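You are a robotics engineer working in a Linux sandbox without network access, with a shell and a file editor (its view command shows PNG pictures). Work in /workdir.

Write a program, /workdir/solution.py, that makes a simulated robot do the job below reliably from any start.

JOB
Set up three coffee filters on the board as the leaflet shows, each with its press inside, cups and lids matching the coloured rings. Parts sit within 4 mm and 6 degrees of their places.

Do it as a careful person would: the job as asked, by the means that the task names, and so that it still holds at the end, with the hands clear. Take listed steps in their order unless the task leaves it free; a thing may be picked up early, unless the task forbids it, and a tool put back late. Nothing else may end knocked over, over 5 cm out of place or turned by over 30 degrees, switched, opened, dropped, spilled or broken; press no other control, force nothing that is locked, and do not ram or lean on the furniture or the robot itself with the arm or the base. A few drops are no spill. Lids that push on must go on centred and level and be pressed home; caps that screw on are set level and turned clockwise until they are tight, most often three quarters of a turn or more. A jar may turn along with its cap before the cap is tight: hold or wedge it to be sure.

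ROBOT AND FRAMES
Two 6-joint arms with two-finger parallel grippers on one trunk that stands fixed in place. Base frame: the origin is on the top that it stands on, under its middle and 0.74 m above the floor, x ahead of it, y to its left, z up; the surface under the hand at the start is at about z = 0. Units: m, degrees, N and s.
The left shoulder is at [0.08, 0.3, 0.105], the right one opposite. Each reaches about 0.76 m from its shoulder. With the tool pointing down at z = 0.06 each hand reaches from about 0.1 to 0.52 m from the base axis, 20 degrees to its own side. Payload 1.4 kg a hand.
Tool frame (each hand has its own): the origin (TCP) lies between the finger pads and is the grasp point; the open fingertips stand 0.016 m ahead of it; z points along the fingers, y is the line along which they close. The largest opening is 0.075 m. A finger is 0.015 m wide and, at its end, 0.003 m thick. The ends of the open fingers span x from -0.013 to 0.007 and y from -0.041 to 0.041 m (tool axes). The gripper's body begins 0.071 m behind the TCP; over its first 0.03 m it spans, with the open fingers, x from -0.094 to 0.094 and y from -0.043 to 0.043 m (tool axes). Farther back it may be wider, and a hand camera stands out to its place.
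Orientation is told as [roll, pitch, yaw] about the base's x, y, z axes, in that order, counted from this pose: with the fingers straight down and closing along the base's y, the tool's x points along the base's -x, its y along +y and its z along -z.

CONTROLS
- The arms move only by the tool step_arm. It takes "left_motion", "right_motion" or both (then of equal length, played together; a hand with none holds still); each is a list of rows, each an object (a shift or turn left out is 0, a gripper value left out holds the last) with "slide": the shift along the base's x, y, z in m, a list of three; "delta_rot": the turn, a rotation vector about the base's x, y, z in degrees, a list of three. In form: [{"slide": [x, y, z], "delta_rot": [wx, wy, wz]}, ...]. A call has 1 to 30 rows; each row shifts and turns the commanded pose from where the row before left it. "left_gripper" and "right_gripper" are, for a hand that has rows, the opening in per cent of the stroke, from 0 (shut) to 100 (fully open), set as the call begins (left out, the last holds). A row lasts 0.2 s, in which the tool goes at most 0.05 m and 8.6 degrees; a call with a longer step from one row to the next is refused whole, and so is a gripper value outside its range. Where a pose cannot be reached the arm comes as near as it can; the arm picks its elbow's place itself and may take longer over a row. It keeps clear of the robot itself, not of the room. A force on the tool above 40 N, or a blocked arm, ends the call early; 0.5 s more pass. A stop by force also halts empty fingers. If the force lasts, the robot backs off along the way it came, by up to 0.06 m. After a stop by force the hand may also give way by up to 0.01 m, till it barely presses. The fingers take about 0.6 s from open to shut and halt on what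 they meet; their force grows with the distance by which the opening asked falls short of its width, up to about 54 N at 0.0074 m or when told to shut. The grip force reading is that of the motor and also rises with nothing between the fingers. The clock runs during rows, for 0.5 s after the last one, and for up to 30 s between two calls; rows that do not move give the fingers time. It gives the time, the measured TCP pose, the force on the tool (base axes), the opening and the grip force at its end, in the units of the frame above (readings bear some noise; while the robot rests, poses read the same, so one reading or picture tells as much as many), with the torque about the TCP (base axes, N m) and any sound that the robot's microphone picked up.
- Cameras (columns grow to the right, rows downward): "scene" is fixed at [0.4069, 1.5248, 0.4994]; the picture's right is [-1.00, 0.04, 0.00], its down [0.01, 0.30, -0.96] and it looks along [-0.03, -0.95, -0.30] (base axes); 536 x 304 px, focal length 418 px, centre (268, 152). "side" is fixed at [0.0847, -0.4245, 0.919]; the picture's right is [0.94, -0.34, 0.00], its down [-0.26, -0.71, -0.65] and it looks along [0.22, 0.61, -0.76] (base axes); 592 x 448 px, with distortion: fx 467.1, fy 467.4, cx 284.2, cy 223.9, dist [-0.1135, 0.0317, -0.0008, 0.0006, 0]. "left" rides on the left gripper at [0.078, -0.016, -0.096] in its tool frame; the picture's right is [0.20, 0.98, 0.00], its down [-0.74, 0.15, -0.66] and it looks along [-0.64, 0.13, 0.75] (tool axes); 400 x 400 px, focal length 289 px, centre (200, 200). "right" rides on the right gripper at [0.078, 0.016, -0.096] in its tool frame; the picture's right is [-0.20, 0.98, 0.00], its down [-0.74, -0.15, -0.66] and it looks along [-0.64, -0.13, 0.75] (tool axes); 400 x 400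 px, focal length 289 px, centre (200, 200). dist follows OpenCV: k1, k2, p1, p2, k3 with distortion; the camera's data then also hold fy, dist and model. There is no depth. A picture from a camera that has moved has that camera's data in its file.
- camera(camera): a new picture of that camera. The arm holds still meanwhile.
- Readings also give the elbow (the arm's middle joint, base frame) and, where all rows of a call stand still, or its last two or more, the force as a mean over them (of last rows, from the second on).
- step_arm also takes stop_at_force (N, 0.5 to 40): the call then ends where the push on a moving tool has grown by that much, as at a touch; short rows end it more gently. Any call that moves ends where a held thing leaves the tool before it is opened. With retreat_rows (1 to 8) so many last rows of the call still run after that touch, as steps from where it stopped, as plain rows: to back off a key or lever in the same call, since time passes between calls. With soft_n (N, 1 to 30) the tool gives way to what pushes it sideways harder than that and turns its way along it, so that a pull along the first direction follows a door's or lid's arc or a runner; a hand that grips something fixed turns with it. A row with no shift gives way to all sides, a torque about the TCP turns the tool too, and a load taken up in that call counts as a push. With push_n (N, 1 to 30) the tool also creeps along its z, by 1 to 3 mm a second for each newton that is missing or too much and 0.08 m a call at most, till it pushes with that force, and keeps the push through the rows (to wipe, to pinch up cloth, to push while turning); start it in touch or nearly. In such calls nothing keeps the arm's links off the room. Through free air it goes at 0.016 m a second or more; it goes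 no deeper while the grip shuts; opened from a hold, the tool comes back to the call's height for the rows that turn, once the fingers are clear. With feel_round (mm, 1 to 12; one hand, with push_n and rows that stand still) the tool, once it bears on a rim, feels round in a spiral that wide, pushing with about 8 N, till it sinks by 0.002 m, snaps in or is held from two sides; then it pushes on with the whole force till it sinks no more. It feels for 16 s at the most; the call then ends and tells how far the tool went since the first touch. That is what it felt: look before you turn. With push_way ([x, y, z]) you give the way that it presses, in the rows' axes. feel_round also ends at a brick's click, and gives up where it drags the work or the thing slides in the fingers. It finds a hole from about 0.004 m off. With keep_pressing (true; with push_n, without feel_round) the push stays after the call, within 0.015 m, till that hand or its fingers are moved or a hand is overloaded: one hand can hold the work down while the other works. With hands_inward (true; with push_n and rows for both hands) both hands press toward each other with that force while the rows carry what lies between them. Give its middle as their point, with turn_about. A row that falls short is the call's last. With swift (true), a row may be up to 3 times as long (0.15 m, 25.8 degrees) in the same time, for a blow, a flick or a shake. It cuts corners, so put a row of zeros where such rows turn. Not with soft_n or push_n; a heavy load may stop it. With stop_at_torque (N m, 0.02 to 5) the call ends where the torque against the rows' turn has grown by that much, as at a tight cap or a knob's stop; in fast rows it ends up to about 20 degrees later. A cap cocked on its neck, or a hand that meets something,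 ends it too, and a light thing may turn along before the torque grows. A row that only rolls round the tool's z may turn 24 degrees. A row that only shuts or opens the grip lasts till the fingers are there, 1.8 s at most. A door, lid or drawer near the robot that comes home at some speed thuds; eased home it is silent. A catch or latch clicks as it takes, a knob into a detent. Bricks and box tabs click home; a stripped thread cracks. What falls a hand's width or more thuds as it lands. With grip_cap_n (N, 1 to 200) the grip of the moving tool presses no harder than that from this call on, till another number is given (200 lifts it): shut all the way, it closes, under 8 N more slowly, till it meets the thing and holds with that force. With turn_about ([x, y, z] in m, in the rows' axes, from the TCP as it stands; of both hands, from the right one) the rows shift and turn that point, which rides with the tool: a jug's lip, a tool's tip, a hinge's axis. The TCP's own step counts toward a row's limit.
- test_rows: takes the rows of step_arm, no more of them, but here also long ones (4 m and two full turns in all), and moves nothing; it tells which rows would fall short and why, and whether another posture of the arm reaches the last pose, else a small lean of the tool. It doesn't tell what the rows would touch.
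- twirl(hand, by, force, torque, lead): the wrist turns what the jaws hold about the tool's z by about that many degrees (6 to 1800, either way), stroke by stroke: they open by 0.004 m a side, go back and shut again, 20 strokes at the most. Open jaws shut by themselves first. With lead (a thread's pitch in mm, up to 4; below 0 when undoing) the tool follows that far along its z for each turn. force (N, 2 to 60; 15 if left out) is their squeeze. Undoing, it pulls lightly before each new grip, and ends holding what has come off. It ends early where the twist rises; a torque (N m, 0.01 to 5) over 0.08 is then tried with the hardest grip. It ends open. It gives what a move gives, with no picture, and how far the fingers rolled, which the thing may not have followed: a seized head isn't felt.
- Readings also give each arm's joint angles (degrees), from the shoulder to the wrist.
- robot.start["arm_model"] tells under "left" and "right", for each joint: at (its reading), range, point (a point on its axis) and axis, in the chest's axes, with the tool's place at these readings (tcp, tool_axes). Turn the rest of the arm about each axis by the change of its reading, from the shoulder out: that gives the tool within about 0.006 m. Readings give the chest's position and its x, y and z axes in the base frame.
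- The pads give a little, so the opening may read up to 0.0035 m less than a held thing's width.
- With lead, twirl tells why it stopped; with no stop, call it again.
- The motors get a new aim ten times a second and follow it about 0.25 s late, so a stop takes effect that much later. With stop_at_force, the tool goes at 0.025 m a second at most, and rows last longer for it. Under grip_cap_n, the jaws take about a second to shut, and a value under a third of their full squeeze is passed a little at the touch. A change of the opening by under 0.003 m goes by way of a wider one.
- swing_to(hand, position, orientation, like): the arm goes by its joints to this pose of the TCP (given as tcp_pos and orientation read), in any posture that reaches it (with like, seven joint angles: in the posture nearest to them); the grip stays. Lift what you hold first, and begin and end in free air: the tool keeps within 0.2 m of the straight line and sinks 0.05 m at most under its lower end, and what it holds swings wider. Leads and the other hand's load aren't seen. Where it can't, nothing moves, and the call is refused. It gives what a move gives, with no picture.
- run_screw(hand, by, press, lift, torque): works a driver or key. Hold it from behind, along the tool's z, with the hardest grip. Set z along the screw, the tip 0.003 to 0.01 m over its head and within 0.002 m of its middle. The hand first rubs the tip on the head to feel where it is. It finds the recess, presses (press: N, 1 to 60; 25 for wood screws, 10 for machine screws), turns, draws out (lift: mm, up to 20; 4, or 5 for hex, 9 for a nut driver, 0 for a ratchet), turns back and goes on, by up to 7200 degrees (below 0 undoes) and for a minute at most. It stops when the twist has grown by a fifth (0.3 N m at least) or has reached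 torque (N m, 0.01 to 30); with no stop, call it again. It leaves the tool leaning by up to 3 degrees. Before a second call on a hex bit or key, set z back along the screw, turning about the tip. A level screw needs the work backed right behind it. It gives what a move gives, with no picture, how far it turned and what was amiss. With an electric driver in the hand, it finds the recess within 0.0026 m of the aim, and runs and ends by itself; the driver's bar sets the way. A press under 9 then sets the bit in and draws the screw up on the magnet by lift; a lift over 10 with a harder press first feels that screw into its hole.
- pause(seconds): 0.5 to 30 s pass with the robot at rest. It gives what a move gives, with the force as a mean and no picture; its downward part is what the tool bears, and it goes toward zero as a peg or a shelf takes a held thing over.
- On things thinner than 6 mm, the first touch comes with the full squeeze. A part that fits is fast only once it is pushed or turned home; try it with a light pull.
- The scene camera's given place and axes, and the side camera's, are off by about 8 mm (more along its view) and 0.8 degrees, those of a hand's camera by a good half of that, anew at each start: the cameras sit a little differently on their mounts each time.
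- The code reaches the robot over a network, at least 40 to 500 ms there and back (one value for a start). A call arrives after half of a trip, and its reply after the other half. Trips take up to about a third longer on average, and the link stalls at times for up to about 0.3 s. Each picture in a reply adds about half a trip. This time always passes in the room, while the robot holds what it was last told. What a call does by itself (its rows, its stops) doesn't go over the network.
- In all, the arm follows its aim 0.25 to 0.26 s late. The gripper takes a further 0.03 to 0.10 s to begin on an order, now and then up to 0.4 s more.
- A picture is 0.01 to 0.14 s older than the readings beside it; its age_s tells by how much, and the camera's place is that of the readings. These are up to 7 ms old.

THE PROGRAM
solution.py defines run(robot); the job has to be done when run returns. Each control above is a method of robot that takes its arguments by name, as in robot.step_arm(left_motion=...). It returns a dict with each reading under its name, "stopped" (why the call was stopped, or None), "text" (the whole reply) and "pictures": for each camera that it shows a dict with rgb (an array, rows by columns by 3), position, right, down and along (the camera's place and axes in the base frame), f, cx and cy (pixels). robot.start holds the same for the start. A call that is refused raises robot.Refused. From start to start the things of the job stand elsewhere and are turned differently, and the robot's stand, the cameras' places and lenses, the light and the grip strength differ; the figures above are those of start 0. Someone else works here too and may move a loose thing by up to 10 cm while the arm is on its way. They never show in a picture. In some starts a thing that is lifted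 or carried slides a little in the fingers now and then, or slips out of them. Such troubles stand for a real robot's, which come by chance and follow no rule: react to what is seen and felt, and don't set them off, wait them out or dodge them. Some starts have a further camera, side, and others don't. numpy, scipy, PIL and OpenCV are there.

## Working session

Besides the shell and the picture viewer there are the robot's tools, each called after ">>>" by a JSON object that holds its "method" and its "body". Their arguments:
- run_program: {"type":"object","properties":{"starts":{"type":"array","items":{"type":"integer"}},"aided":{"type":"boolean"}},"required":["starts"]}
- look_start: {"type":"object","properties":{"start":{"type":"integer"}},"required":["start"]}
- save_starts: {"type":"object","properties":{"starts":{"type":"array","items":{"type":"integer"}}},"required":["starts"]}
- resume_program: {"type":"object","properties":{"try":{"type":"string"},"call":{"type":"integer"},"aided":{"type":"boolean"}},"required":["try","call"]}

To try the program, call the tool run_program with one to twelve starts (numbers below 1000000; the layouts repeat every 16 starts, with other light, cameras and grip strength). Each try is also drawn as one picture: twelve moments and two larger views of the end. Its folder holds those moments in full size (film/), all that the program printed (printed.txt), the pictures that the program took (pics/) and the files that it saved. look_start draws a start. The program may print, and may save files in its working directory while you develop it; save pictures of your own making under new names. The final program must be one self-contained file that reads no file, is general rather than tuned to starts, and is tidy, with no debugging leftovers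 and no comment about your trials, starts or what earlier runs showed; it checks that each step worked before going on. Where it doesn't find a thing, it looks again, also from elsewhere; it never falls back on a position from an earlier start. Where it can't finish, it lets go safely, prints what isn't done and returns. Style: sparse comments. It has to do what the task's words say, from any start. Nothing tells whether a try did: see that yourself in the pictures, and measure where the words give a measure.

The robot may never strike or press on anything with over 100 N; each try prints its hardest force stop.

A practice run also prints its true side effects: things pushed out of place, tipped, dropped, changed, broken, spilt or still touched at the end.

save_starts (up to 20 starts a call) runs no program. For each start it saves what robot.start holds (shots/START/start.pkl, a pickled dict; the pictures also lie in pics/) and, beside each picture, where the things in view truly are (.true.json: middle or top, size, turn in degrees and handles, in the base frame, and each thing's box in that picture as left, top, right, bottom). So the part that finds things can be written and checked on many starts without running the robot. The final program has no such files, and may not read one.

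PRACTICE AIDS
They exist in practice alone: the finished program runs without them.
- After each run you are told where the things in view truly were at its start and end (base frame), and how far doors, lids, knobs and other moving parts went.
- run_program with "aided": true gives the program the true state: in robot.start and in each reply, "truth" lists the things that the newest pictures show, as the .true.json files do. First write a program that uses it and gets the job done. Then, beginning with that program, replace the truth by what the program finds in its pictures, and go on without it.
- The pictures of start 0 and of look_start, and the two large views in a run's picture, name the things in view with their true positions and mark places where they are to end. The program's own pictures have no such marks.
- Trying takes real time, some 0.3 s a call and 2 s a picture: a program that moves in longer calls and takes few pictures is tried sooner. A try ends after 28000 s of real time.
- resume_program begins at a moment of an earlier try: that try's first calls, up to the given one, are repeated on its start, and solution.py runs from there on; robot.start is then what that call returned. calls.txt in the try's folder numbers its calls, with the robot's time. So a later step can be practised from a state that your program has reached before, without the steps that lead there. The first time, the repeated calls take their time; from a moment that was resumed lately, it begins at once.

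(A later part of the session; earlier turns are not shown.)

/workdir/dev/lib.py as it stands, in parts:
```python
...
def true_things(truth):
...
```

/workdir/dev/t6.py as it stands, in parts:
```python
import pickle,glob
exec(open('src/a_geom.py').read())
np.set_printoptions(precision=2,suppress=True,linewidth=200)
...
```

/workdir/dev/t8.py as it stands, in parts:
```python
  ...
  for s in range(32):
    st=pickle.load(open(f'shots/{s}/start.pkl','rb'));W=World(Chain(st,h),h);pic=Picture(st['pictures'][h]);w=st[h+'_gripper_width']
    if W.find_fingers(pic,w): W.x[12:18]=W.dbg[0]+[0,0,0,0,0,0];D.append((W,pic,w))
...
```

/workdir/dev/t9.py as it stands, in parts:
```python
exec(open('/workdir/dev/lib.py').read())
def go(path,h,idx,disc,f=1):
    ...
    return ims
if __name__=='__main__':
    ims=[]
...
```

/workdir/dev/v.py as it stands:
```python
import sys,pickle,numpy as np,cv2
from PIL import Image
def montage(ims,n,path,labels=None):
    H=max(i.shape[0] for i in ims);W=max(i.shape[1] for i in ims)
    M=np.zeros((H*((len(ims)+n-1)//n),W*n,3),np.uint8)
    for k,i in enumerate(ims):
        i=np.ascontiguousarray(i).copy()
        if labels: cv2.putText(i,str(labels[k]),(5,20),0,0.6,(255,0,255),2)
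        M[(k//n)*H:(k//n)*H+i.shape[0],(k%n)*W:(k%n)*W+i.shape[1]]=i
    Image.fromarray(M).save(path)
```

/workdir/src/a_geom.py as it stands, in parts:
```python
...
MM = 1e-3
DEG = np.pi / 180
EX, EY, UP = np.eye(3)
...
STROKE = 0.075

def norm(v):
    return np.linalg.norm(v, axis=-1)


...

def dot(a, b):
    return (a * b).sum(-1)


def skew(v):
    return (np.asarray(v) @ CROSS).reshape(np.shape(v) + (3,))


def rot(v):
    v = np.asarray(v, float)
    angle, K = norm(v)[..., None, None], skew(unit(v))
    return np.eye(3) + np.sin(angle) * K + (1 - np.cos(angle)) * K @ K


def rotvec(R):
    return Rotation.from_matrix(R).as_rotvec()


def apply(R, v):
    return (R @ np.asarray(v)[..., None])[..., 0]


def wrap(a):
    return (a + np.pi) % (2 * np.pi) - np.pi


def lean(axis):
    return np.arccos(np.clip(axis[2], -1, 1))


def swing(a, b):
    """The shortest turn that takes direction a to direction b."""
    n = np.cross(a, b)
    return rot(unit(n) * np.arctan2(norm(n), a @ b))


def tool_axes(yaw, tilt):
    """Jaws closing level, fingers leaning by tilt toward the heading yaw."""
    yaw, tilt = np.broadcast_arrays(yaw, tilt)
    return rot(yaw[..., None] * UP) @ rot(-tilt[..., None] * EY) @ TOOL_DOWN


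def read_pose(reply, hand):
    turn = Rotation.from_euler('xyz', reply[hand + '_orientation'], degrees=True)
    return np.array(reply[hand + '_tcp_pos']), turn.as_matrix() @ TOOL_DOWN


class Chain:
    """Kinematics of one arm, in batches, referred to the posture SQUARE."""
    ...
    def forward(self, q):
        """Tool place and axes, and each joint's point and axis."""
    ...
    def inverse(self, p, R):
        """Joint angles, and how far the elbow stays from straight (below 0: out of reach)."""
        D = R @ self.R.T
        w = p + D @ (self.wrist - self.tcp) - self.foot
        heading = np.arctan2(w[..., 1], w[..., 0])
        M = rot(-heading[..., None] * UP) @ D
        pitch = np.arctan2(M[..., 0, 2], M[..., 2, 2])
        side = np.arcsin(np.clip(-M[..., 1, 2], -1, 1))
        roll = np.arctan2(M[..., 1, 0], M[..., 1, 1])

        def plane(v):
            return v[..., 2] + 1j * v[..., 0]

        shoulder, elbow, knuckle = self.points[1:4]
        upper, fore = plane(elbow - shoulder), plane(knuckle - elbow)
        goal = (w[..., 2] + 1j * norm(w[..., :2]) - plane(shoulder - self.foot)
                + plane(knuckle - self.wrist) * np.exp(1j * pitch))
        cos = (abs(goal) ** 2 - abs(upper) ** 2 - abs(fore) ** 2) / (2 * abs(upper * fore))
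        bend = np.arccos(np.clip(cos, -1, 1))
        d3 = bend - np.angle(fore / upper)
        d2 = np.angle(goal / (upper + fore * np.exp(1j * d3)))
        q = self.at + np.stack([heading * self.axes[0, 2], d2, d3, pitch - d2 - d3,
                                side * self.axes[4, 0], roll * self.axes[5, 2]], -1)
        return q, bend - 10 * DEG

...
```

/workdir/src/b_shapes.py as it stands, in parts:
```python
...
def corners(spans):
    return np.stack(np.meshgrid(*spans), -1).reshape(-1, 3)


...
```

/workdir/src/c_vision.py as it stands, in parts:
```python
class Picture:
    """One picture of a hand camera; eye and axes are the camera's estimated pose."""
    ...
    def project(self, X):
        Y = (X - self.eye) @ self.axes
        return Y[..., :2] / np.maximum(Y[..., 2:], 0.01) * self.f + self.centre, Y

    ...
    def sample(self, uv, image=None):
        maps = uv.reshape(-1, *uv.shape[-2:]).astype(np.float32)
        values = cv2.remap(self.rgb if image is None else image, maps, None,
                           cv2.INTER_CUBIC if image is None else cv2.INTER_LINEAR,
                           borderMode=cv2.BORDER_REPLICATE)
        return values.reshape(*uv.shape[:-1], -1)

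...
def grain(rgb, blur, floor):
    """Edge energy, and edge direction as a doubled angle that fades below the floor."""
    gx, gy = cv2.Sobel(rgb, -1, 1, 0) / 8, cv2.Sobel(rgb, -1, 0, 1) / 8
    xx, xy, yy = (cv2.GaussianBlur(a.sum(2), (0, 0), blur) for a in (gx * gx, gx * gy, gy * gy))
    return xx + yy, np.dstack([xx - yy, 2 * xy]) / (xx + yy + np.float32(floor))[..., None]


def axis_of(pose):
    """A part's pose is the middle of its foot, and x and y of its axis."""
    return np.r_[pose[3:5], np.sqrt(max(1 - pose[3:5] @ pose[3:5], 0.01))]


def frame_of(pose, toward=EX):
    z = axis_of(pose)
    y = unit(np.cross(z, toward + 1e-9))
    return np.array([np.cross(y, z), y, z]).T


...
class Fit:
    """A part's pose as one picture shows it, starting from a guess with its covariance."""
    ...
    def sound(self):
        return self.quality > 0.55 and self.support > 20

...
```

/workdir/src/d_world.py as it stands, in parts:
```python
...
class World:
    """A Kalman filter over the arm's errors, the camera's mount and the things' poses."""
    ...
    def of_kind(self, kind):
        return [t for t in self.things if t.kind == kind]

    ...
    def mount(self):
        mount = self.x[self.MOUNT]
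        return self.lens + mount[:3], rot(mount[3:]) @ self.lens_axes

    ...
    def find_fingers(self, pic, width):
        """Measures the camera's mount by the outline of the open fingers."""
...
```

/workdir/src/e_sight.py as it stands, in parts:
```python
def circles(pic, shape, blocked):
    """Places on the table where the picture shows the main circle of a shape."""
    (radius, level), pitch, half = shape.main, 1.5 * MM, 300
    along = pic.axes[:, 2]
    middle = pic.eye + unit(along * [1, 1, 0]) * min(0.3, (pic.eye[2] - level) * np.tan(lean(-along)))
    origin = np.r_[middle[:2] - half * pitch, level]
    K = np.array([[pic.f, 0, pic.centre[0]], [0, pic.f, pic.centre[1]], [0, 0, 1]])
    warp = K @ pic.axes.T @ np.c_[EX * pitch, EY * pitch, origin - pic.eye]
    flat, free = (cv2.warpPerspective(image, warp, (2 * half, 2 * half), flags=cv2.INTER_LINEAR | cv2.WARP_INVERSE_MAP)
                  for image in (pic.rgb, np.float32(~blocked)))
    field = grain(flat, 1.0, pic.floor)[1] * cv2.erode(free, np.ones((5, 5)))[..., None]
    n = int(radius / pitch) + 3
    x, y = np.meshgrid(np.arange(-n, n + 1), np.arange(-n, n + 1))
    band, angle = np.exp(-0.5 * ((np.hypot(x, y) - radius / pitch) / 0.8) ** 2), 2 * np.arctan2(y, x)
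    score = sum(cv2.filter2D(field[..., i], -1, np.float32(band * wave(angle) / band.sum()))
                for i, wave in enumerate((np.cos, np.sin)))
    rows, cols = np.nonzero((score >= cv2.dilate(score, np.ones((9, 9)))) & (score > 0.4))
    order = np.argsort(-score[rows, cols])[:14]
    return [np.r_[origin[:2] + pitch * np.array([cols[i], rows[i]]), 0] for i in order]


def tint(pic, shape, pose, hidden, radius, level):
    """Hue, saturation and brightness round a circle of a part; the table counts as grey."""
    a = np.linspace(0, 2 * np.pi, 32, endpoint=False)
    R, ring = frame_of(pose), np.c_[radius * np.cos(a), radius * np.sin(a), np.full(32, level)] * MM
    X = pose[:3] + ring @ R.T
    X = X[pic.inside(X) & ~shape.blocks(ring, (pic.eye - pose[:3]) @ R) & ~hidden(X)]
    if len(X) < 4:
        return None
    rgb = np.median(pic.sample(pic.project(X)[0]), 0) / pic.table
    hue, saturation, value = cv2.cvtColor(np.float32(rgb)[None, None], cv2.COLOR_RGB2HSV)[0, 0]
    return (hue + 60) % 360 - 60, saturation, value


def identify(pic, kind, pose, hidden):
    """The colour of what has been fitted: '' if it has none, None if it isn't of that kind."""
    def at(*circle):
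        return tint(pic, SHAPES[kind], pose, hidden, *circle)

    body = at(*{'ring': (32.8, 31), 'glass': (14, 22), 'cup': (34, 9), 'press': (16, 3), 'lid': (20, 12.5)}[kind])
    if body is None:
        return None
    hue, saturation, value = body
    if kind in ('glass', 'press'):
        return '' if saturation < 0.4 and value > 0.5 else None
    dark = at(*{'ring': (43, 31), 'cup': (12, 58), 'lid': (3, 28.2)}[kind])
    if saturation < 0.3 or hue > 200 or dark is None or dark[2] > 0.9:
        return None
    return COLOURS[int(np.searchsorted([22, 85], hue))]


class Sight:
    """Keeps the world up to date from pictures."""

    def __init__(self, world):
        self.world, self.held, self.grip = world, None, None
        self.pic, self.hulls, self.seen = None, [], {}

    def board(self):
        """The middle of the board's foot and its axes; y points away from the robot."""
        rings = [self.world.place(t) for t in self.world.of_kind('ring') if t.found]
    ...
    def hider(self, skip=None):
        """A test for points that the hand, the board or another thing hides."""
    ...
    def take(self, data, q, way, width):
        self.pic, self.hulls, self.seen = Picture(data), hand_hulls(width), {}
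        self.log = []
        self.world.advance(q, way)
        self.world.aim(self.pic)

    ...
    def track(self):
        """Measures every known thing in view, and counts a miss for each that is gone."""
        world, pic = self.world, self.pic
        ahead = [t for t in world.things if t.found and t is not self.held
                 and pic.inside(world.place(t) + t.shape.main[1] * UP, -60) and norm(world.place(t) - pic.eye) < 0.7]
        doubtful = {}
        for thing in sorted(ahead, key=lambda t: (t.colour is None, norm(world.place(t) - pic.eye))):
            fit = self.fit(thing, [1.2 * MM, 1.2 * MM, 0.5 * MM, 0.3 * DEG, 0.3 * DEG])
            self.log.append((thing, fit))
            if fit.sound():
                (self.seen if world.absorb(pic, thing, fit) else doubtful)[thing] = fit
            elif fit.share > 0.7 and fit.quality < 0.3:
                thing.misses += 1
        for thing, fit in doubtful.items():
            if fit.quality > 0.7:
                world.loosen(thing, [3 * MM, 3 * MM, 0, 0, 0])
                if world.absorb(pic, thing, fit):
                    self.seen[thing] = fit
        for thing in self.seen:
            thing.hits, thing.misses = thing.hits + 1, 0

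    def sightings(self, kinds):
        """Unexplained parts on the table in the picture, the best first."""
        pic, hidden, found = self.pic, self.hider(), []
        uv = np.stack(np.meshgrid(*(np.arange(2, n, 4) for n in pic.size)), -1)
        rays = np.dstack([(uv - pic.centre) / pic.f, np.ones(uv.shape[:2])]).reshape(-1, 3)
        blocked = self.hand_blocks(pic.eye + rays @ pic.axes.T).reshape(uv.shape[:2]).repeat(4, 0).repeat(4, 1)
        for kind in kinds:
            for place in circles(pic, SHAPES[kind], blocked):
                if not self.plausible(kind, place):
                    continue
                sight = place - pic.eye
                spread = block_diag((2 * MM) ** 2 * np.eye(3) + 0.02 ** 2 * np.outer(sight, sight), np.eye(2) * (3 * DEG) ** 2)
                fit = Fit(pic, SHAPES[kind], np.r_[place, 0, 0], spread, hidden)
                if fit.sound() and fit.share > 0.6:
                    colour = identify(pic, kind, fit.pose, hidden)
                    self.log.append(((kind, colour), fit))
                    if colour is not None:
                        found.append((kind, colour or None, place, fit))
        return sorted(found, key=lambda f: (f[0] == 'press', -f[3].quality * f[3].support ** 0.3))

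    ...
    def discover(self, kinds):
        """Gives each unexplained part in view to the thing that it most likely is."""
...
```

View /workdir/view/a.png

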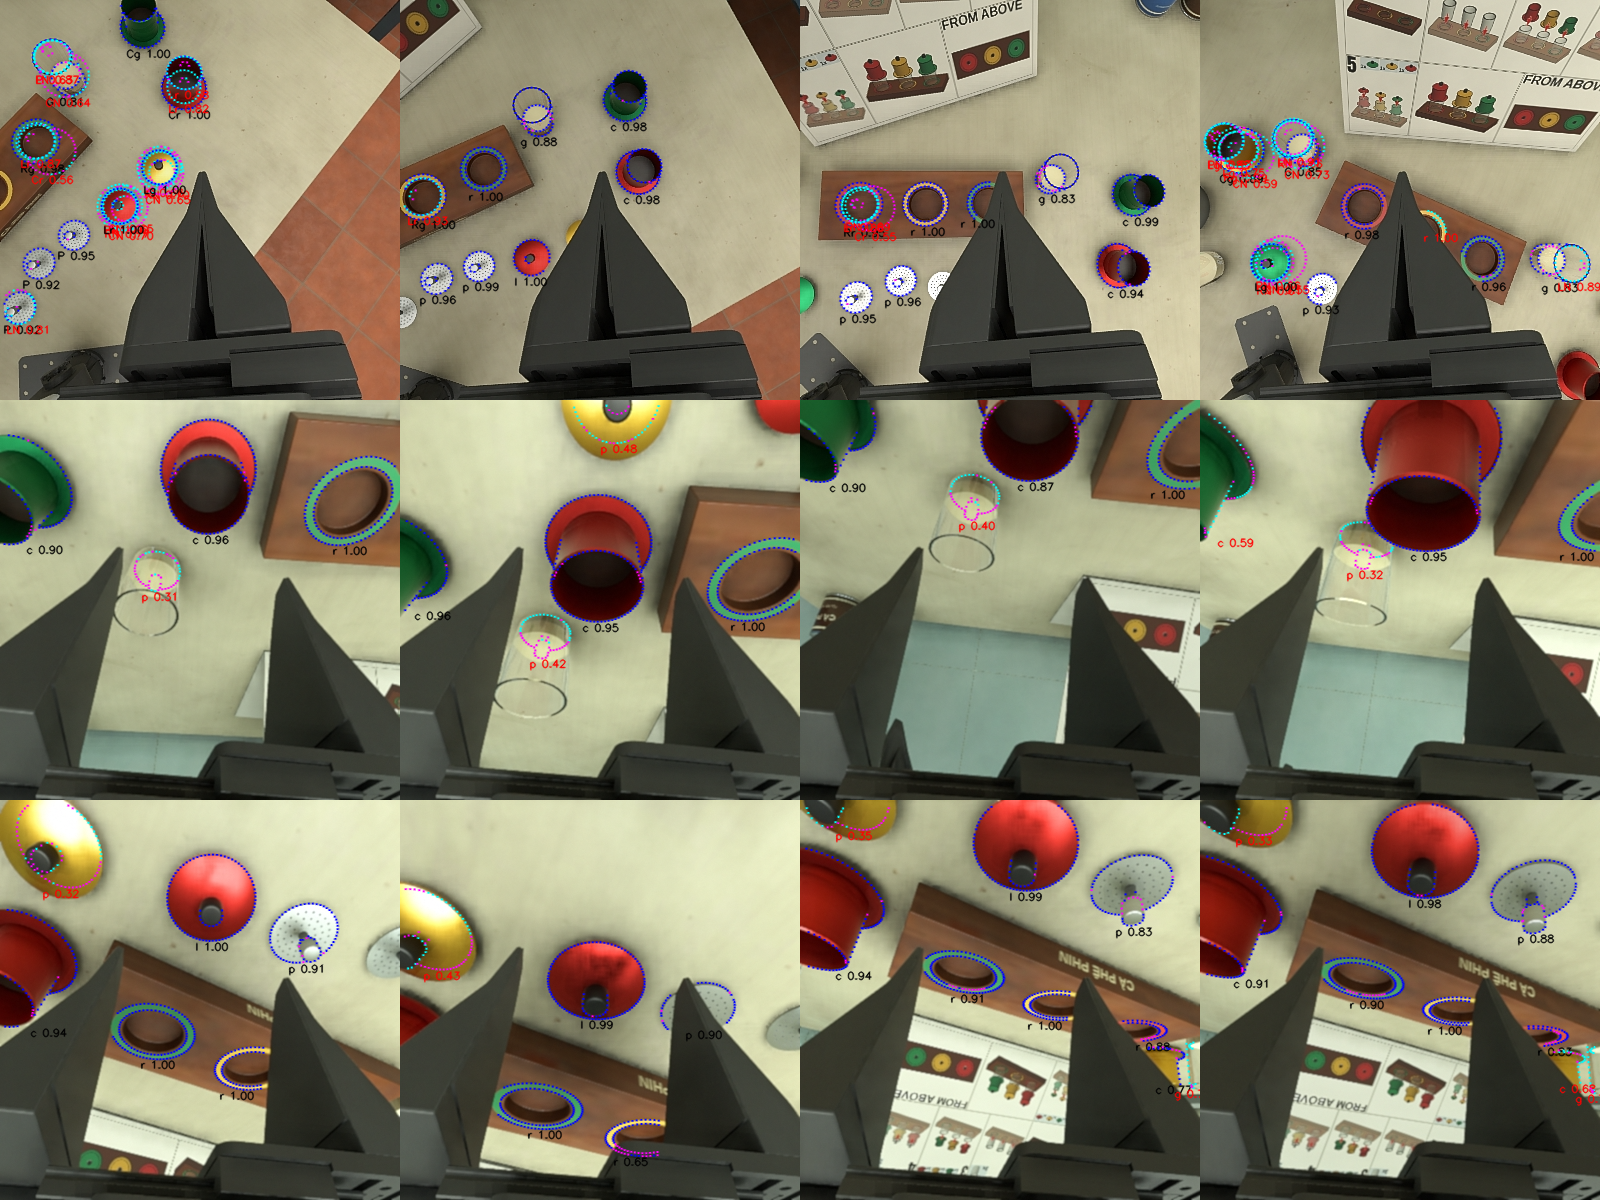

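```bash
cd /workdir; python - <<'EOF'
import re
s=open('src/a_geom.py').read()
s=s.replace("def norm(v):\n    return np.linalg.norm(v, axis=-1)\n","def dot(a, b):\n    return np.einsum('...i,...i', a, b)\n\n\ndef norm(v):\n    return np.sqrt(dot(v, v))\n")
s=s.replace("def dot(a, b):\n    return (a * b).sum(-1)\n\n\n","")
s=s.replace("def wrap(a):","def cross(a, b):\n    return apply(skew(a), b)\n\n\ndef wrap(a):").replace("n = np.cross(a, b)","n = cross(a, b)")
s=s.replace("def lean(axis):\n    return np.arccos(np.clip(axis[2], -1, 1))","def heading(v):\n    return np.arctan2(v[..., 1], v[..., 0])\n\n\ndef lean(axis):\n    return np.arccos(np.clip(axis[..., 2], -1, 1))")
s=s.replace("        heading = np.arctan2(w[..., 1], w[..., 0])\n        M = rot(-heading[..., None] * UP) @ D","        M = rot(-heading(w)[..., None] * UP) @ D").replace("[heading * self.axes[0, 2]","[heading(w) * self.axes[0, 2]")
open('src/a_geom.py','w').write(s)
for f in ('c_vision','d_world','e_sight'):
    s=open(f'src/{f}.py').read().replace('np.cross(','cross(');open(f'src/{f}.py','w').write(s)
s=open('src/c_vision.py').read()
s=s.replace("cv2.GaussianBlur(a.sum(2), (0, 0), blur) for a in (gx * gx, gx * gy, gy * gy))","cv2.GaussianBlur(dot(a, b), (0, 0), blur) for a, b in ((gx, gx), (gx, gy), (gy, gy)))")
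s=s.replace("self.quality > 0.55 and self.support > 20","self.quality > 0.6 and self.support > 25")
open('src/c_vision.py','w').write(s)
s=open('src/e_sight.py').read()
s=s.replace("""    score = sum(cv2.filter2D(field[..., i], -1, np.float32(band * wave(angle) / band.sum()))
                for i, wave in enumerate((np.cos, np.sin)))
""","""    kernel = np.dstack([band * np.cos(angle), band * np.sin(angle)]) / band.sum()
    score = np.pad(cv2.matchTemplate(field, np.float32(kernel), cv2.TM_CCORR), n)
""").replace("shape.main, 1.5 * MM, 300","shape.main, 1.6 * MM, 270")
s=s.replace("""    rgb = np.median(pic.sample(pic.project(X)[0]), 0) / pic.table
    hue, saturation, value = cv2.cvtColor(np.float32(rgb)[None, None], cv2.COLOR_RGB2HSV)[0, 0]
    return (hue + 60) % 360 - 60, saturation, value
""","""    rgb = np.maximum(pic.sample(pic.project(X)[0]), 1) / pic.table
    hue, saturation, value = cv2.cvtColor(np.float32(rgb)[None], cv2.COLOR_RGB2HSV)[0].T
    rich = saturation >= np.median(saturation)
    return np.median((hue[rich] + 60) % 360 - 60), np.median(saturation[rich]), np.median(value)
""")
s=s.replace("    if kind in ('glass', 'press'):\n        return '' if saturation < 0.4 and value > 0.5 else None\n","""    if kind == 'glass':
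        return '' if saturation < 0.4 and value > 0.5 else None
    if kind == 'press':
        return '' if value > 0.5 and (saturation < 0.05 or saturation < 0.4 and hue > 130) else None
""")
s=s.replace("if fit.sound() and fit.share > 0.6:","if fit.sound() and fit.share > 0.65 and fit.quality > (0.68 if kind == 'glass' else 0.8):")
open('src/e_sight.py','w').write(s)
EOF
cat > src/f_plan.py <<'EOF'

class Grasp:
    """How a kind of part is held and seated; lengths in mm.

    point lies in the tool frame and comes to the part's axis at the given level. seat is the
    height of the part's foot over the foot of what it sits on; it enters that at entry.
    """

    def __init__(self, point, level, width, opening, release, back, seat, entry):
        self.point = np.array(point) * MM
        self.level, self.width, self.opening, self.release, self.back, self.seat, self.entry = (
            np.array([level, width, opening, release, back, seat, entry]) * MM)

    def pose(self, foot, R):
        return foot + self.level * UP - apply(R, self.point)


GRASPS = {
    'glass': Grasp((-2, 0, 0), 58, 57, 75, 72, 55, 21, 31),
    'cup': Grasp((-2, 0, 0), 44, 56, 75, 72, 52, 68, 75),
    'press': Grasp((-1, 0, 6), 25, 12, 36, 22, 45, 24, 58),
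    'lid': Grasp((-1, 0, 6), 28.5, 14, 36, 32, 40, 51.5, 58),
}
TILTS, TURNS = np.arange(6, 65, 2) * DEG, np.arange(-100, 101, 10) * DEG


def hand_balls(width):
    """Points with radii that cover the hand, in the tool frame."""
    balls = [(0.088, y, -0.107, 0.02) for y in (-0.018, 0.018)] + [(0.04, 0, -0.125, 0.02)]
    balls += [(-0.0445, 0, z, 0.045) for z in (-0.11, -0.15, -0.19)]
    for side in (-1, 1):
        for z in (0.015, 0, -0.015, -0.03, -0.046, -0.062):
            far, thick = (np.interp(-z, -FINGER[:, 0], FINGER[:, k]) for k in (1, 2))
            balls += [(x, side * (width + thick) / 2, z, thick / 2 * (z < 0)) for x in (FINGER_EDGE, far)]
        balls += [(x, side * y, -0.082, 0.018) for x in (-0.078, -0.045, -0.012) for y in (0.02, 0.055)]
    return np.array(balls)


def box_distance(X, middle, axes, half):
    d = abs((X - middle) @ axes) - half
    return norm(np.maximum(d, 0)) + np.minimum(d.max(-1), 0)


class Planner:
    """Chooses postures and ways that keep clear of everything known."""

    def __init__(self, world, sight):
        self.world, self.sight, self.foot = world, sight, world.chain.foot
        self.random = np.random.default_rng(0)

    def columns(self, skip):
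        """Obstacles as upright cylinders: x, y, radius, bottom, top."""
        other = self.foot * [1, -1, 1]
        columns = [(0, 0, 0.056, 0, 0.075), (0, 0, 0.024, 0, 1), (*other[:2], 0.09, 0, 0.5)]
        for thing in self.world.things:
            if thing.found and thing not in skip:
                x, y, z = self.world.place(thing)
                columns += [(x, y, r, z + low, z + high) for r, low, high in thing.shape.bulk]
        return np.array(columns)

    def distance(self, X, skip):
        """How far points are from the obstacles, the board and the leaflet behind it."""
        c = self.columns(skip)
        out = np.hypot(X[..., :1] - c[:, 0], X[..., 1:2] - c[:, 1]) - c[:, 2]
        over = np.maximum(X[..., 2:] - c[:, 4], c[:, 3] - X[..., 2:])
        d = np.where((out > 0) & (over > 0), np.hypot(out, over), np.maximum(out, over)).min(-1)
        board = self.sight.board()
        if board:
            middle, axes = board
            d = np.minimum(d, box_distance(X, middle + 0.31 * axes[:, 1], axes, [0.36, 0.14, 0.28]))
            if not any(t.kind == 'ring' for t in skip):
                d = np.minimum(d, box_distance(X, middle, axes, BOARD))
        return d

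    def clearance(self, q, width, skip=(), load=None):
        """The least gap round the hand and arm at each posture; load is points in the tool frame."""
        p, R, joints, _ = self.world.tool(q)
        balls = hand_balls(width) if load is None else np.r_[hand_balls(width), np.c_[load, 0 * load[:, 0]]]
        hand = p[:, None] + balls[:, :3] @ R.transpose(0, 2, 1)
        shoulder, elbow, knuckle = (joints[:, k, None] for k in (1, 2, 3))
        X = np.concatenate([hand, elbow + np.linspace(0, 1, 5)[:, None] * (knuckle - elbow)], 1)
        gap = np.minimum(self.distance(X, skip), X[..., 2]) - np.r_[balls[:, 3], [0.045] * 5]
        upper = elbow - shoulder
        along = np.clip(dot(hand - shoulder, upper) / dot(upper, upper), 0, 1)[..., None]
        base = self.foot + np.clip(hand[..., 2:], 0, 0.09) * UP
        own = np.minimum(norm(hand - shoulder - along * upper) - 0.045, norm(hand - base) - 0.055)
        return np.minimum(gap.min(1), (own - balls[:, 3]).min(1))

    def cost(self, poses, R, width, skip):
        """The price of passing through tool places with the axes R; infinite where it can't."""
        q, room = self.world.joints(np.array(poses), R)
        room = room.min(0)
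        gap = np.full(room.shape, -1.0)
        able = room > 1.5 * DEG
        if able.any():
            gap[able] = np.min([self.clearance(each[able], width, skip) for each in q], 0)
        cost = (np.maximum(0.022 - gap, 0) / 0.007) ** 2 + (np.maximum(7 * DEG - room, 0) / (3 * DEG)) ** 2
        return np.where(gap > 0.003, cost, np.inf)

    def headings(self, place, turns=TURNS):
        return heading(place - self.foot) + turns

    def pick_costs(self, part, foot):
        """Costs of taking a part that stands at foot, by tilt and turn."""
        grasp, R = GRASPS[part.kind], tool_axes(self.headings(foot), TILTS[:, None])
        p = grasp.pose(foot, R)
        poses = [p - R[..., 2] * grasp.back * s for s in (0, 0.5, 1)]
        return self.cost(poses, R, grasp.opening, [part]) + (TURNS / (45 * DEG)) ** 2

    def place_costs(self, part, base, foot, R, p):
        """Costs of setting a part down at foot from the tool poses R, p."""
        grasp = GRASPS[part.kind]
        poses = [p, p + hover(grasp, base) * UP, p - R[..., 2] * grasp.back]
        return self.cost(poses, R, grasp.release, [part, base] if base and part.kind == 'press' else [part])

    def upright_costs(self, part, base, foot):
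        R = tool_axes(self.headings(foot), TILTS[:, None])
        return self.place_costs(part, base, foot, R, GRASPS[part.kind].pose(foot, R)) + (TURNS / (45 * DEG)) ** 2

    def seat(self, part, base):
        return self.world.place(base) + GRASPS[part.kind].seat * UP

    def transfer(self, part, base):
        """The tool's axes for taking a part, and a spot on the table if it must be taken anew."""
        foot = self.world.place(part)
        pick = self.pick_costs(part, foot)
        steep = 44 if part.kind in ('glass', 'cup') else 32
        final = self.upright_costs(part, base, self.seat(part, base)).min(1) + ((TILTS / DEG - 22) / 10) ** 2
        final[TILTS > steep * DEG] = np.inf
        total, spot = pick.min(1) + final, None
        if total.min() > 12:
            best = total.min()
            for place in self.free_spots(part):
                onward = (self.pick_costs(part, place).min(1) + final).min()
                if onward < 10:
                    costs = pick.min(1) + self.upright_costs(part, None, place).min(1) + onward + 8 + TILTS
                    if costs.min() < best:
                        best, total, spot = costs.min(), costs, place
        if not np.isfinite(total.min()):
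            return None, None
        k = np.argmin(total)
        return tool_axes(self.headings(foot)[np.argmin(pick[k])], TILTS[k]), spot

    def free_spots(self, part):
        """Roomy places on the table among the parts, near the given one and easy to reach."""
        foot = self.world.place(part) * [1, 1, 0]
        grid = corners([np.arange(0, 0.7, 0.02), np.arange(-0.6, 0.6, 0.02), [0.0]])
        grid = grid[(grid[:, :2] @ self.sight.area[:, :2].T + self.sight.area[:, 2]).max(1) < 0.03]
        room = np.minimum(self.distance(grid + 0.005 * UP, [part]), norm(grid - self.foot) - 0.15)
        score = np.minimum(room, 0.11) - 0.1 * norm(grid - foot) - 0.5 * np.maximum(abs(norm(grid - self.foot) - 0.39) - 0.1, 0)
        spots = []
        for i in np.argsort(-score):
            if room[i] > 0.06 and len(spots) < 6 and all(norm(grid[i] - s) > 0.06 for s in spots):
                spots.append(grid[i])
        return spots

    def stretch_costs(self, a, b, width, skip, load, up):
        """The price of going straight by the joints from each a to each b."""
        s = np.linspace(0, 1, 14)[:, None, None]
        q = a + s * (b - a)
        gap = self.clearance(q.reshape(-1, 6), width, skip, load).reshape(q.shape[:2])
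        p, R = self.world.chain.forward(q)[:2]
        length = norm(np.diff(p, axis=0)).sum(0) + 0.08 * norm(b - a)
        cost = length * (1 + ((np.maximum(0.035 - gap, 0) / 0.008) ** 2).mean(0))
        free = gap[1:-1].min(0) > np.minimum(0.004 + 0.025 * length, np.minimum(gap[0], gap[-1]) - 0.001)
        if up is not None:
            free &= lean(R @ up).max(0) < np.maximum(lean(R[0] @ up), 6 * DEG) + 3 * DEG
        return np.where(free, cost, np.inf), length

    def route(self, start, goal, width, skip=(), load=None, up=None):
        """Postures that lead from start to goal; up is the axis of a load that must stay upright."""
        args = width, skip, load, up
        (direct,), (length,) = self.stretch_costs(start[None], goal[None], *args)
        if direct < 1.6 * length + 0.1:
            return [goal]
        best, way = direct, [goal]
        for scatter in (0.02, 0.06, 0.12):
            first, last = (self.vias(q, up, scatter, width, skip, load) for q in (start, goal))
            out = self.stretch_costs(np.broadcast_to(start, first.shape), first, *args)[0]
            home = self.stretch_costs(last, np.broadcast_to(goal, last.shape), *args)[0]
            i, j = np.nonzero(np.isfinite(out[:, None] + home))
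            some = self.random.permutation(len(i))[:150]
            if len(some):
                i, j = i[some], j[some]
                costs = out[i] + self.stretch_costs(first[i], last[j], *args)[0] + home[j]
                k = np.argmin(costs)
                if costs[k] < best:
                    best, way = costs[k], [first[i[k]], last[j[k]], goal]
            if best < 3 * length + 0.6:
                break
        return way if np.isfinite(best) else None

    def vias(self, q, up, scatter, width, skip, load):
        """The posture itself and some in free air above and round it."""
        p, R = self.world.tool(q)[:2]
        n = 200
        shift = self.random.normal(0, scatter, (n, 3)) * [1, 1, 0]
        shift[:, 2] = self.random.uniform(min(p[2], 0.15), max(0.29, p[2] + 0.03), n) - p[2]
        turn = rot(self.random.normal(0, 5 * scatter, (n, 1)) * UP) @ R
        if up is None:
            turn = turn @ rot(self.random.normal(0, 0.1 + scatter, (n, 1)) * EY)
        vias, room = self.world.joints(p + shift, turn)
        vias = vias[room > 2 * DEG][:40]
        return np.r_[q[None], vias[self.clearance(vias, width, skip, load) > 0.015][:18]] if len(vias) else q[None]


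def hover(grasp, base):
    """How high over its seat a part is first lined up."""
    return (grasp.entry - grasp.seat if base else 0) + 0.016

EOF
cat > src/g_arm.py <<'EOF'

class Setback(Exception):
    """A step didn't work; the part in question is tried again from the beginning."""


class Arm:
    """Moves one arm, allowing for joints that trail their aim in the way they last went."""

    def __init__(self, robot, hand):
        self.robot, self.hand = robot, hand
        self.chain = Chain(robot.start, hand)
        self.aim_pose = read_pose(robot.start, hand)
        self.aim = self.q = self.chain.inverse(*self.aim_pose)[0]
        self.way = np.zeros(6)
        self.lags = np.array([[-0.35, -0.25, -0.5, -0.55, -0.45, -0.45], [0.15, 0.35, 0.25, 0.3, 0.15, 0.25]]) * DEG
        self.width = robot.start[hand + '_gripper_width']

    def rows(self, postures):
        rows, (p, R) = [], self.aim_pose
        for next_p, next_R in zip(*self.chain.forward(np.array(postures))[:2]):
            rows.append({'slide': (next_p - p).tolist(), 'delta_rot': (rotvec(next_R @ R.T) / DEG).tolist()})
            p, R = next_p, next_R
        return rows

    def allows(self, postures):
        reply = self.robot.test_rows(**{self.hand + '_motion': self.rows(postures)})
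        return 'fall short' not in reply['text']

    def play(self, postures, width=None, **options):
        """Runs one row for each posture; tells whether all of them ran."""
        if width is not None:
            options[self.hand + '_gripper'] = float(np.clip(100 * width / STROKE, 0, 100))
        for i in range(0, len(postures), 30):
            part, before = postures[i:i + 30], self.q
            reply = self.robot.step_arm(**{self.hand + '_motion': self.rows(part)}, **options)
            self.q = self.chain.inverse(*read_pose(reply, self.hand))[0]
            self.width = reply[self.hand + '_gripper_width']
            moved = abs(self.q - before) > 0.12 * DEG
            self.way = np.where(moved, np.sign(self.q - before), self.way)
            if reply['stopped'] or 'out of reach' in reply['text']:
                self.aim, self.aim_pose = self.q, self.chain.forward(self.q)[:2]
                return False
            self.aim, self.aim_pose = part[-1], self.chain.forward(part[-1])[:2]
        return True

    def aim_for(self, goal, start):
        """The aim that should bring the joints to rest at goal when they come from start."""
        way = np.sign(goal - start)
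        usual = np.where(way > 0, self.lags[1], self.lags[0])
        fresh = (way != self.way) | (abs(goal - self.q) > 6 * DEG)
        aim = np.where(fresh, goal + usual, goal + self.aim - self.q)
        return np.where(abs(goal - self.q) + abs(start - self.q) < 0.05 * DEG, self.aim, aim)

    def follow(self, way, pace=0.03, width=None, **options):
        """Goes through postures by the joints, starting and ending gently."""
        nodes = np.array([self.q, *way])
        aim = self.aim_for(nodes[-1], nodes[-2])
        s = np.linspace(0, len(way), 20 * len(way) + 1)
        q = np.stack([np.interp(s, np.arange(len(nodes)), column) for column in nodes.T], 1)
        p, R = self.chain.forward(q)[:2]
        turn = norm(rotvec(R[1:] @ R[:-1].transpose(0, 2, 1)))
        along = np.r_[0, np.cumsum(np.maximum(norm(np.diff(p, axis=0)), 0.28 * turn) + 1e-9)]
        n = int(np.ceil(along[-1] / pace))
        speed = np.minimum(1, np.minimum(np.arange(n + 2) + 1, n + 2 - np.arange(n + 2)) / 3) if n > 1 else np.ones(1)
        share = np.cumsum(speed) / speed.sum()
        postures = np.stack([np.interp(share * along[-1], along, column) for column in q.T], 1)
        blend = np.minimum(1, share * max(1, along[-1] / 0.004) if len(way) == 1 or pace < 0.015 else share)[:, None]
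        postures += (1 - blend) * (self.aim - self.q) + blend * (aim - nodes[-1])
        postures = np.clip(postures, *(self.chain.limits + [0.3 * DEG, -0.3 * DEG]).T)
        done = self.play([*postures, postures[-1]], width, **options)
        if done:
            far = abs(nodes[-1] - nodes[-2]) > 1.5 * DEG
            self.way = np.where(far, np.sign(nodes[-1] - nodes[-2]), self.way)
            seen = far & (self.way == np.array([[-1], [1]]))
            self.lags += 0.25 * seen * np.clip(self.aim - self.q - self.lags, -0.5 * DEG, 0.5 * DEG)
        return done

    def grip(self, width, rows=4, **options):
        return self.play([self.aim] * rows, width, **options)

EOF
cat > src/h_job.py <<'EOF'

SURVEY = np.array([[-70, -15, 80, 84, 50, 114], [-45, 5, 60, 84, 50, 114], [-20, -5, 68, 84, 50, 114],
                   [5, -15, 80, 84, 50, 114], [30, -5, 68, 84, 50, 114], [52, -25, 90, 84, 50, 114]]) * DEG
SQUEEZE = 25


class Worker:
    """One arm with what it knows of the table."""

    def __init__(self, robot, hand):
        self.robot, self.hand, self.arm = robot, hand, Arm(robot, hand)
        self.world = World(self.arm.chain, hand)
        self.sight = Sight(self.world)
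        self.planner = Planner(self.world, self.sight)
        self.measured = self.world.find_fingers(Picture(robot.start['pictures'][hand]), self.arm.width)

    def posture(self, angles):
        return np.array(angles)

    def rise(self):
        self.arm.follow([np.r_[self.arm.q[0], np.array([-5, 85, 84, 90]) * DEG, self.arm.q[5]]])

    def park(self):
        self.arm.follow([np.array([-40, -20, 95, 84, 90, 0]) * DEG], width=STROKE)

    def look(self, discover=()):
        data = self.robot.camera(camera=self.hand)['pictures'][self.hand]
        self.sight.take(data, self.arm.q, self.arm.way, self.arm.width)
        if self.sight.held:
            self.sight.watch_grip()
        self.sight.track()
        if discover:
            self.sight.discover(discover)
        return self.sight.seen

    def tool(self):
        return self.world.tool(self.arm.q, self.arm.way)[:2]

    def check(self, done):
        held = self.sight.held
        if held and self.arm.width < GRASPS[held.kind].width - 6 * MM:
            self.sight.let_go(10 * MM)
            raise Setback(f'the {held} slipped out')
        if not done:
            raise Setback('the arm was stopped')

    def travel(self, goal, width=None):
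        held, load, up = self.sight.held, None, None
        if held:
            foot, up = self.sight.in_tool()
            a = np.arange(8) * np.pi / 4
            load = np.array([(r * np.cos(b), r * np.sin(b), z) for r, z, _ in held.shape.bulk[:1] for b in a])
            load = foot + load @ swing(UP, up).T
        way = self.planner.route(self.arm.q, goal, max(width or 0, self.arm.width), [held] * bool(held), load, up)
        if way is None:
            raise Setback('no free way')
        self.check(self.arm.follow(way, 0.022 if held else 0.035, width))

    def slide(self, p, R, pace=0.01):
        """Takes the tool along a straight line to its true pose p, R."""
        here, axes = self.tool()
        s = np.linspace(0, 1, int(norm(p - here) / 0.015) + 2)[1:, None]
        way, room = self.world.joints(here + s * (p - here), rot(s * rotvec(R @ axes.T)) @ axes, self.arm.way)
        if room.min() < -1 * DEG:
            raise Setback('out of reach')
        self.check(self.arm.follow(list(way), pace))

    def trim(self, point, goal, tolerance, tries=4):
        """Brings a point of the tool to goal by the first three joints; gives what is left."""
        for attempt in range(tries + 1):
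            p, R, points, axes = self.world.tool(self.arm.q, self.arm.way)
            error = goal - p - R @ point
            if norm(error / tolerance) < 1 or attempt == tries:
                return error
            J = cross(axes[:3], goal - points[:3]).T
            step = np.linalg.solve(J.T @ J + 1e-4 * np.eye(3), J.T @ error)
            step[abs(step) * norm(J.T) < 0.35 * min(tolerance)] = 0
            self.check(self.arm.follow([self.arm.q + np.r_[step, 0, 0, 0]], 0.01))

    def survey(self):
        for goal in SURVEY:
            self.arm.follow([goal], 0.035, 0)
            self.look(SHAPES)
        places = [self.world.place(t)[:2] for t in self.world.things if t.found]
        self.sight.area = ConvexHull(places).equations

    def find(self, thing):
        """Looks from above, nearest to its last place first, till the thing is seen."""
        last = self.world.place(thing)
        p, R = self.world.tool(SURVEY)[:2]
        for k in np.argsort(norm((p + R @ self.world.lens - last)[:, :2])):
            self.travel(SURVEY[k], 0)
            thing.misses += 1
            if thing in self.look(SHAPES):
                return
        raise Setback(f'the {thing} is not to be found')

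    def pick(self, part, R):
        grasp, world = GRASPS[part.kind], self.world
        planned = world.place(part)
        self.travel(world.joints(grasp.pose(planned, R) - R[:, 2] * grasp.back, R)[0], grasp.opening)
        if part not in self.look():
            part.misses += 1
            raise Setback(f'the {part} is not where it was')
        if norm(world.place(part) - planned) > 8 * MM:
            raise Setback(f'the {part} has moved')
        self.slide(grasp.pose(world.place(part), R), R)
        self.look()
        error = self.trim(grasp.point, world.place(part) + grasp.level * UP, np.array([1.5, 1.5, 1.2]) * MM)
        self.note('grasp', part, error)
        self.arm.grip(0, 6, grip_cap_n=SQUEEZE)
        if abs(self.arm.width - grasp.width) > 5 * MM:
            self.leave(part, grasp.opening)
            raise Setback(f'the {part} was not caught')
        self.sight.seize(part, self.arm.q, self.arm.way)
        self.look()
        p, R = self.tool()
        self.slide(p - R[:, 2] * 0.03, R)
        self.look()

    def carry_pose(self, foot, R):
        """The tool pose near the axes R at which the held part stands upright at foot."""
        place, up = self.sight.in_tool()
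        axis = R @ up
        R = rot(cross(axis, UP)) @ R
        return foot - apply(R, place), R

    def place(self, part, base, spot):
        grasp, world, planner = GRASPS[part.kind], self.world, self.planner

        def seat():
            return planner.seat(part, base) if base else spot

        R = self.tool()[1]
        p, R = self.carry_pose(seat(), rot((planner.headings(seat()) - heading(cross(R[:, 1], UP)))[:, None] * UP) @ R)
        costs = planner.place_costs(part, base, seat(), R, p) + (TURNS / (45 * DEG)) ** 2
        if not np.isfinite(costs.min()):
            raise Setback(f'no posture to set the {part} down')
        p, R, high = p[np.argmin(costs)], R[np.argmin(costs)], hover(grasp, base)
        self.travel(world.joints(p + high * UP, R)[0])
        self.look()
        high -= 0.011
        self.slide(*self.carry_pose(seat() + high * UP, R))
        for _ in range(3):
            self.look()
            before = self.arm.q
            error = self.trim(self.sight.in_tool()[0], seat() + high * UP, np.array([0.7, 0.7, 2]) * MM)
            self.note('hover', part, error)
            if self.arm.q is before:
                break
        self.slide(seat() - self.tool()[1] @ self.sight.in_tool()[0], self.tool()[1], 0.006)
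        self.look()
        self.note('down', part, seat() - world.place(part))
        self.arm.grip(grasp.release)
        self.sight.let_go(1.5 * MM)
        part.base = base
        self.leave(part, grasp.release)
        self.note('left', part, seat() - world.place(part), part in self.sight.seen)

    def leave(self, part, width):
        self.arm.grip(width, 1)
        p, R = self.tool()
        self.slide(p - R[:, 2] * GRASPS[part.kind].back, R, 0.012)
        self.look()

    def note(self, *what):
        pass

    def set_up(self, part, base):
        for _ in range(8):
            try:
                if not part.found or part.misses:
                    self.find(part)
                R, spot = self.planner.transfer(part, base)
                if R is None:
                    raise Setback(f'the {part} is out of reach')
                self.pick(part, R)
                self.place(part, base if spot is None else None, spot)
                if part.base:
                    return True
            except Setback as trouble:
                print(trouble)
                if self.sight.held:
                    return False
        return False

    def work(self):
        self.survey()
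        tops = self.world.of_kind('ring')
        for kind in GRASPS:
            for k, ring in enumerate(self.world.of_kind('ring')):
                free = [t for t in self.world.of_kind(kind) if t.base is None and t.colour in (None, ring.colour)]
                part = min(free, key=lambda t: norm(self.world.place(t) - self.world.place(ring)))
                if not self.set_up(part, tops[k]):
                    return
                if kind != 'press':
                    tops[k] = part

EOF
python - <<'EOF'
s=open('/workdir/src/e_sight.py').read()
s=s.replace("        self.pic, self.hulls, self.seen = None, [], {}\n","        self.pic, self.hulls, self.seen, self.area = None, [], {}, None\n")
s+='''    def seize(self, part, q, way):
        """From now on the part rides with the camera; the jaws have centred it."""
        world = self.world
        p, R = world.tool(q, way)[:2]
        lens, lens_axes = world.mount()
        pose = world.pose(part)
        foot = (pose[:3] - p) @ R
        foot[1] *= 0.3
        self.held, self.grip, part.base = part, ((foot - lens) @ lens_axes, axis_of(pose) @ R @ lens_axes), None

    def in_tool(self):
        """The held part's foot and axis in the tool frame."""
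        lens, lens_axes = self.world.mount()
        return lens + lens_axes @ self.grip[0], lens_axes @ self.grip[1]

    def carried_pose(self):
        return np.r_[self.pic.eye + self.pic.axes @ self.grip[0], (self.pic.axes @ self.grip[1])[:2]]

    def watch_grip(self):
        """Measures how the held part sits; it may have slid along the pads or turned between them."""
        pic, part = self.pic, self.held
        guess, R = self.carried_pose(), pic.axes @ self.world.mount()[1].T
        axis = axis_of(guess)
        turn = np.r_[cross(R[:, 1], -axis * GRASPS[part.kind].level), cross(R[:, 1], axis)[:2]]
        fits = []
        for slip, twist in ((0.7 * MM, 1 * DEG), (4 * MM, 6 * DEG)):
            ways = np.array([np.r_[R[:, 0], 0, 0] * slip, np.r_[R[:, 2], 0, 0] * slip, turn * twist])
            spread = ways.T @ ways + np.diag([0.7 * MM] * 3 + [0.7 * DEG] * 2) ** 2
            fits.append(Fit(pic, part.shape, guess, spread, self.hider(part)))
            if fits[0].quality > 0.85:
                break
        fit = fits[-1] if fits[-1].quality > fits[0].quality + 0.05 else fits[0]
        self.log.append((part, fit))
        if fit.sound():
            self.grip, self.seen[part] = (fit.place, fit.axis), fit
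        self.world.x[part.slot] = self.carried_pose()

    def let_go(self, doubt):
        part, self.held = self.held, None
        self.world.put(part, self.carried_pose(), [doubt] * 3 + [2 * DEG] * 2)

'''
s=s.replace("""        for thing in self.seen:
            thing.hits, thing.misses = thing.hits + 1, 0
""","""        for thing in self.seen:
            thing.hits, thing.misses = thing.hits + 1, 0
        if self.held:
            world.x[self.held.slot] = self.carried_pose()
""")
open('/workdir/src/e_sight.py','w').write(s)
EOF
cat > dev/t11.py <<'EOF'
exec(open('/workdir/dev/lib.py').read())
import json
def truth_of(s):
    T={}
    out=[]
    for ss in (s,s+16):
      for f in glob.glob(f'shots/{ss}/**/*.true.json',recursive=True):
        d=json.load(open(f));d=d if isinstance(d,list) else d.get('things',d)
        for t in d:
            if 'centre' in t and not any(np.allclose(t['centre'],u['centre'],atol=0.004) for u in out): out.append(t)
    return out
def setup(s):
    st=pickle.load(open(f'shots/{s}/start.pkl','rb'));T=true_things(truth_of(s));h='left' if [p for k,c,p in T if k=='ring'][1][1]>0 else 'right'
    W=World(Chain(st,h),h);S=Sight(W);P=Planner(W,S)
    for k,c,p in T:
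        c=[t for t in W.of_kind(k) if not t.found and (c is None or t.colour==c)]
        if c: W.put(c[0],np.r_[p,0,0],W.STANDING)
    S.area=ConvexHull([W.place(t)[:2] for t in W.things if t.found]).equations
    return W,S,P,h
if __name__=='__main__':
  for s in map(int,sys.argv[1:]):
    W,S,P,h=setup(s);tops=W.of_kind('ring');t0=time.time();out=[]
    for kind in GRASPS:
        for k,ring in enumerate(W.of_kind('ring')):
            free=[t for t in W.of_kind(kind) if t.found and t.base is None and t.colour in(None,ring.colour)]
            if not free: out.append('?');continue
            part=min(free,key=lambda t:norm(W.place(t)-W.place(ring)))
            for _ in range(2):
                R,spot=P.transfer(part,tops[k]);r=norm(W.place(part)-P.foot)
                if R is None: out.append('%s FAIL r%.2f'%(kind[0],r));break
                g=GRASPS[kind];q=W.joints(g.pose(W.place(part),R),R)[0];gap=P.clearance(q[None],g.opening,[part])[0]
                out.append('%s%d/%d/%d%s'%(kind[0],round(lean(-R[:,2])/DEG),round(wrap(heading(R[:,2])-heading(W.place(part)-P.foot))/DEG),gap*1000,'' if spot is None else '>R%.2f'%r))
                if spot is None: break
                W.x[part.slot][:3]=spot
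            W.x[part.slot][:3]=P.seat(part,tops[k]);part.base=tops[k]
            if kind!='press':tops[k]=part
    print(s,h[0],' '.join(out),'%.0fs'%(time.time()-t0),flush=True)
EOF
(python dev/t11.py 0 1 2 3 4 5 6 7 > /tmp/o1 2>&1 &  python dev/t11.py 8 9 10 11 12 13 14 15 > /tmp/o2 2>&1; wait; cat /tmp/o1 /tmp/o2)
```

```text
0 l g22/0/37 g26/10/21 g22/0/40 c22/0/17 c32/-20/18 c22/0/21 p20/0/13 p20/30/13 p20/0/13 l22/-40/17 l18/30/17 l20/0/17 5s
1 l g22/0/40 g22/0/29 g22/0/40 c22/-50/26 c30/0/26 c22/0/26 p20/0/13 p20/0/13 p20/0/13 l20/30/17 l20/0/17 l20/0/17 4s
2 l g22/0/37 g22/0/32 g22/0/40 c26/-40/18 c22/0/26 c22/0/26 p20/10/13 p20/0/13 p20/0/13 l18/-50/9 l14/-50/7 l20/0/17 5s
3 l g22/0/33 g28/10/18 g22/0/40 c20/-30/17 c30/0/26 c22/0/26 p20/10/13 p24/-30/13 p20/0/13 l18/-50/9 l20/40/17 l20/0/17 4s
4 l g36/-40/20 g22/0/40 g22/0/40 c14/50/19 c50/-20/23>R0.66 c24/0/26 c38/10/16 p24/-40/13 p22/0/13 p20/0/13 l20/50/17 l20/40/17 l20/0/17 7s
5 r g22/10/20 g24/0/33 g18/-40/20 c22/0/26 c20/0/21 c46/0/27>R0.65 c22/0/26 p20/-40/13 p24/-20/12 p22/-20/13 l20/0/17 l20/0/17 l24/0/17 6s
6 r g22/0/40 g28/0/34 g22/0/18 c32/0/26 c22/0/26 c48/0/27>R0.66 c22/0/26 p24/-10/13 p24/10/13 p22/-40/13 l20/-10/17 l20/0/17 l22/-50/6 7s
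Traceback (most recent call last):
  File "/workdir/dev/t11.py", line 22, in <module>
    W,S,P,h=setup(s);tops=W.of_kind('ring');t0=time.time();out=[]
            ~~~~~^^^
  File "/workdir/dev/t11.py", line 13, in setup
    st=pickle.load(open(f'shots/{s}/start.pkl','rb'));T=true_things(truth_of(s));h='left' if [p for k,c,p in T if k=='ring'][1][1]>0 else 'right'
                                                                                             ~~~~~~~~~~~~~~~~~~~~~~~~~~~~~~~^^^
IndexError: list index out of range
8 l g22/0/33 g22/-20/18 g22/0/40 c16/-50/20 c46/0/27>R0.65 c22/0/26 c22/0/26 p20/0/13 p20/-30/13 p20/0/13 l20/-50/15 l20/0/17 l20/0/17 7s
Traceback (most recent call last):
  File "/workdir/dev/t11.py", line 22, in <module>
    W,S,P,h=setup(s);tops=W.of_kind('ring');t0=time.time();out=[]
            ~~~~~^^^
  File "/workdir/dev/t11.py", line 13, in setup
    st=pickle.load(open(f'shots/{s}/start.pkl','rb'));T=true_things(truth_of(s));h='left' if [p for k,c,p in T if k=='ring'][1][1]>0 else 'right'
                                                                                             ~~~~~~~~~~~~~~~~~~~~~~~~~~~~~~~^^^
IndexError: list index out of range
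```

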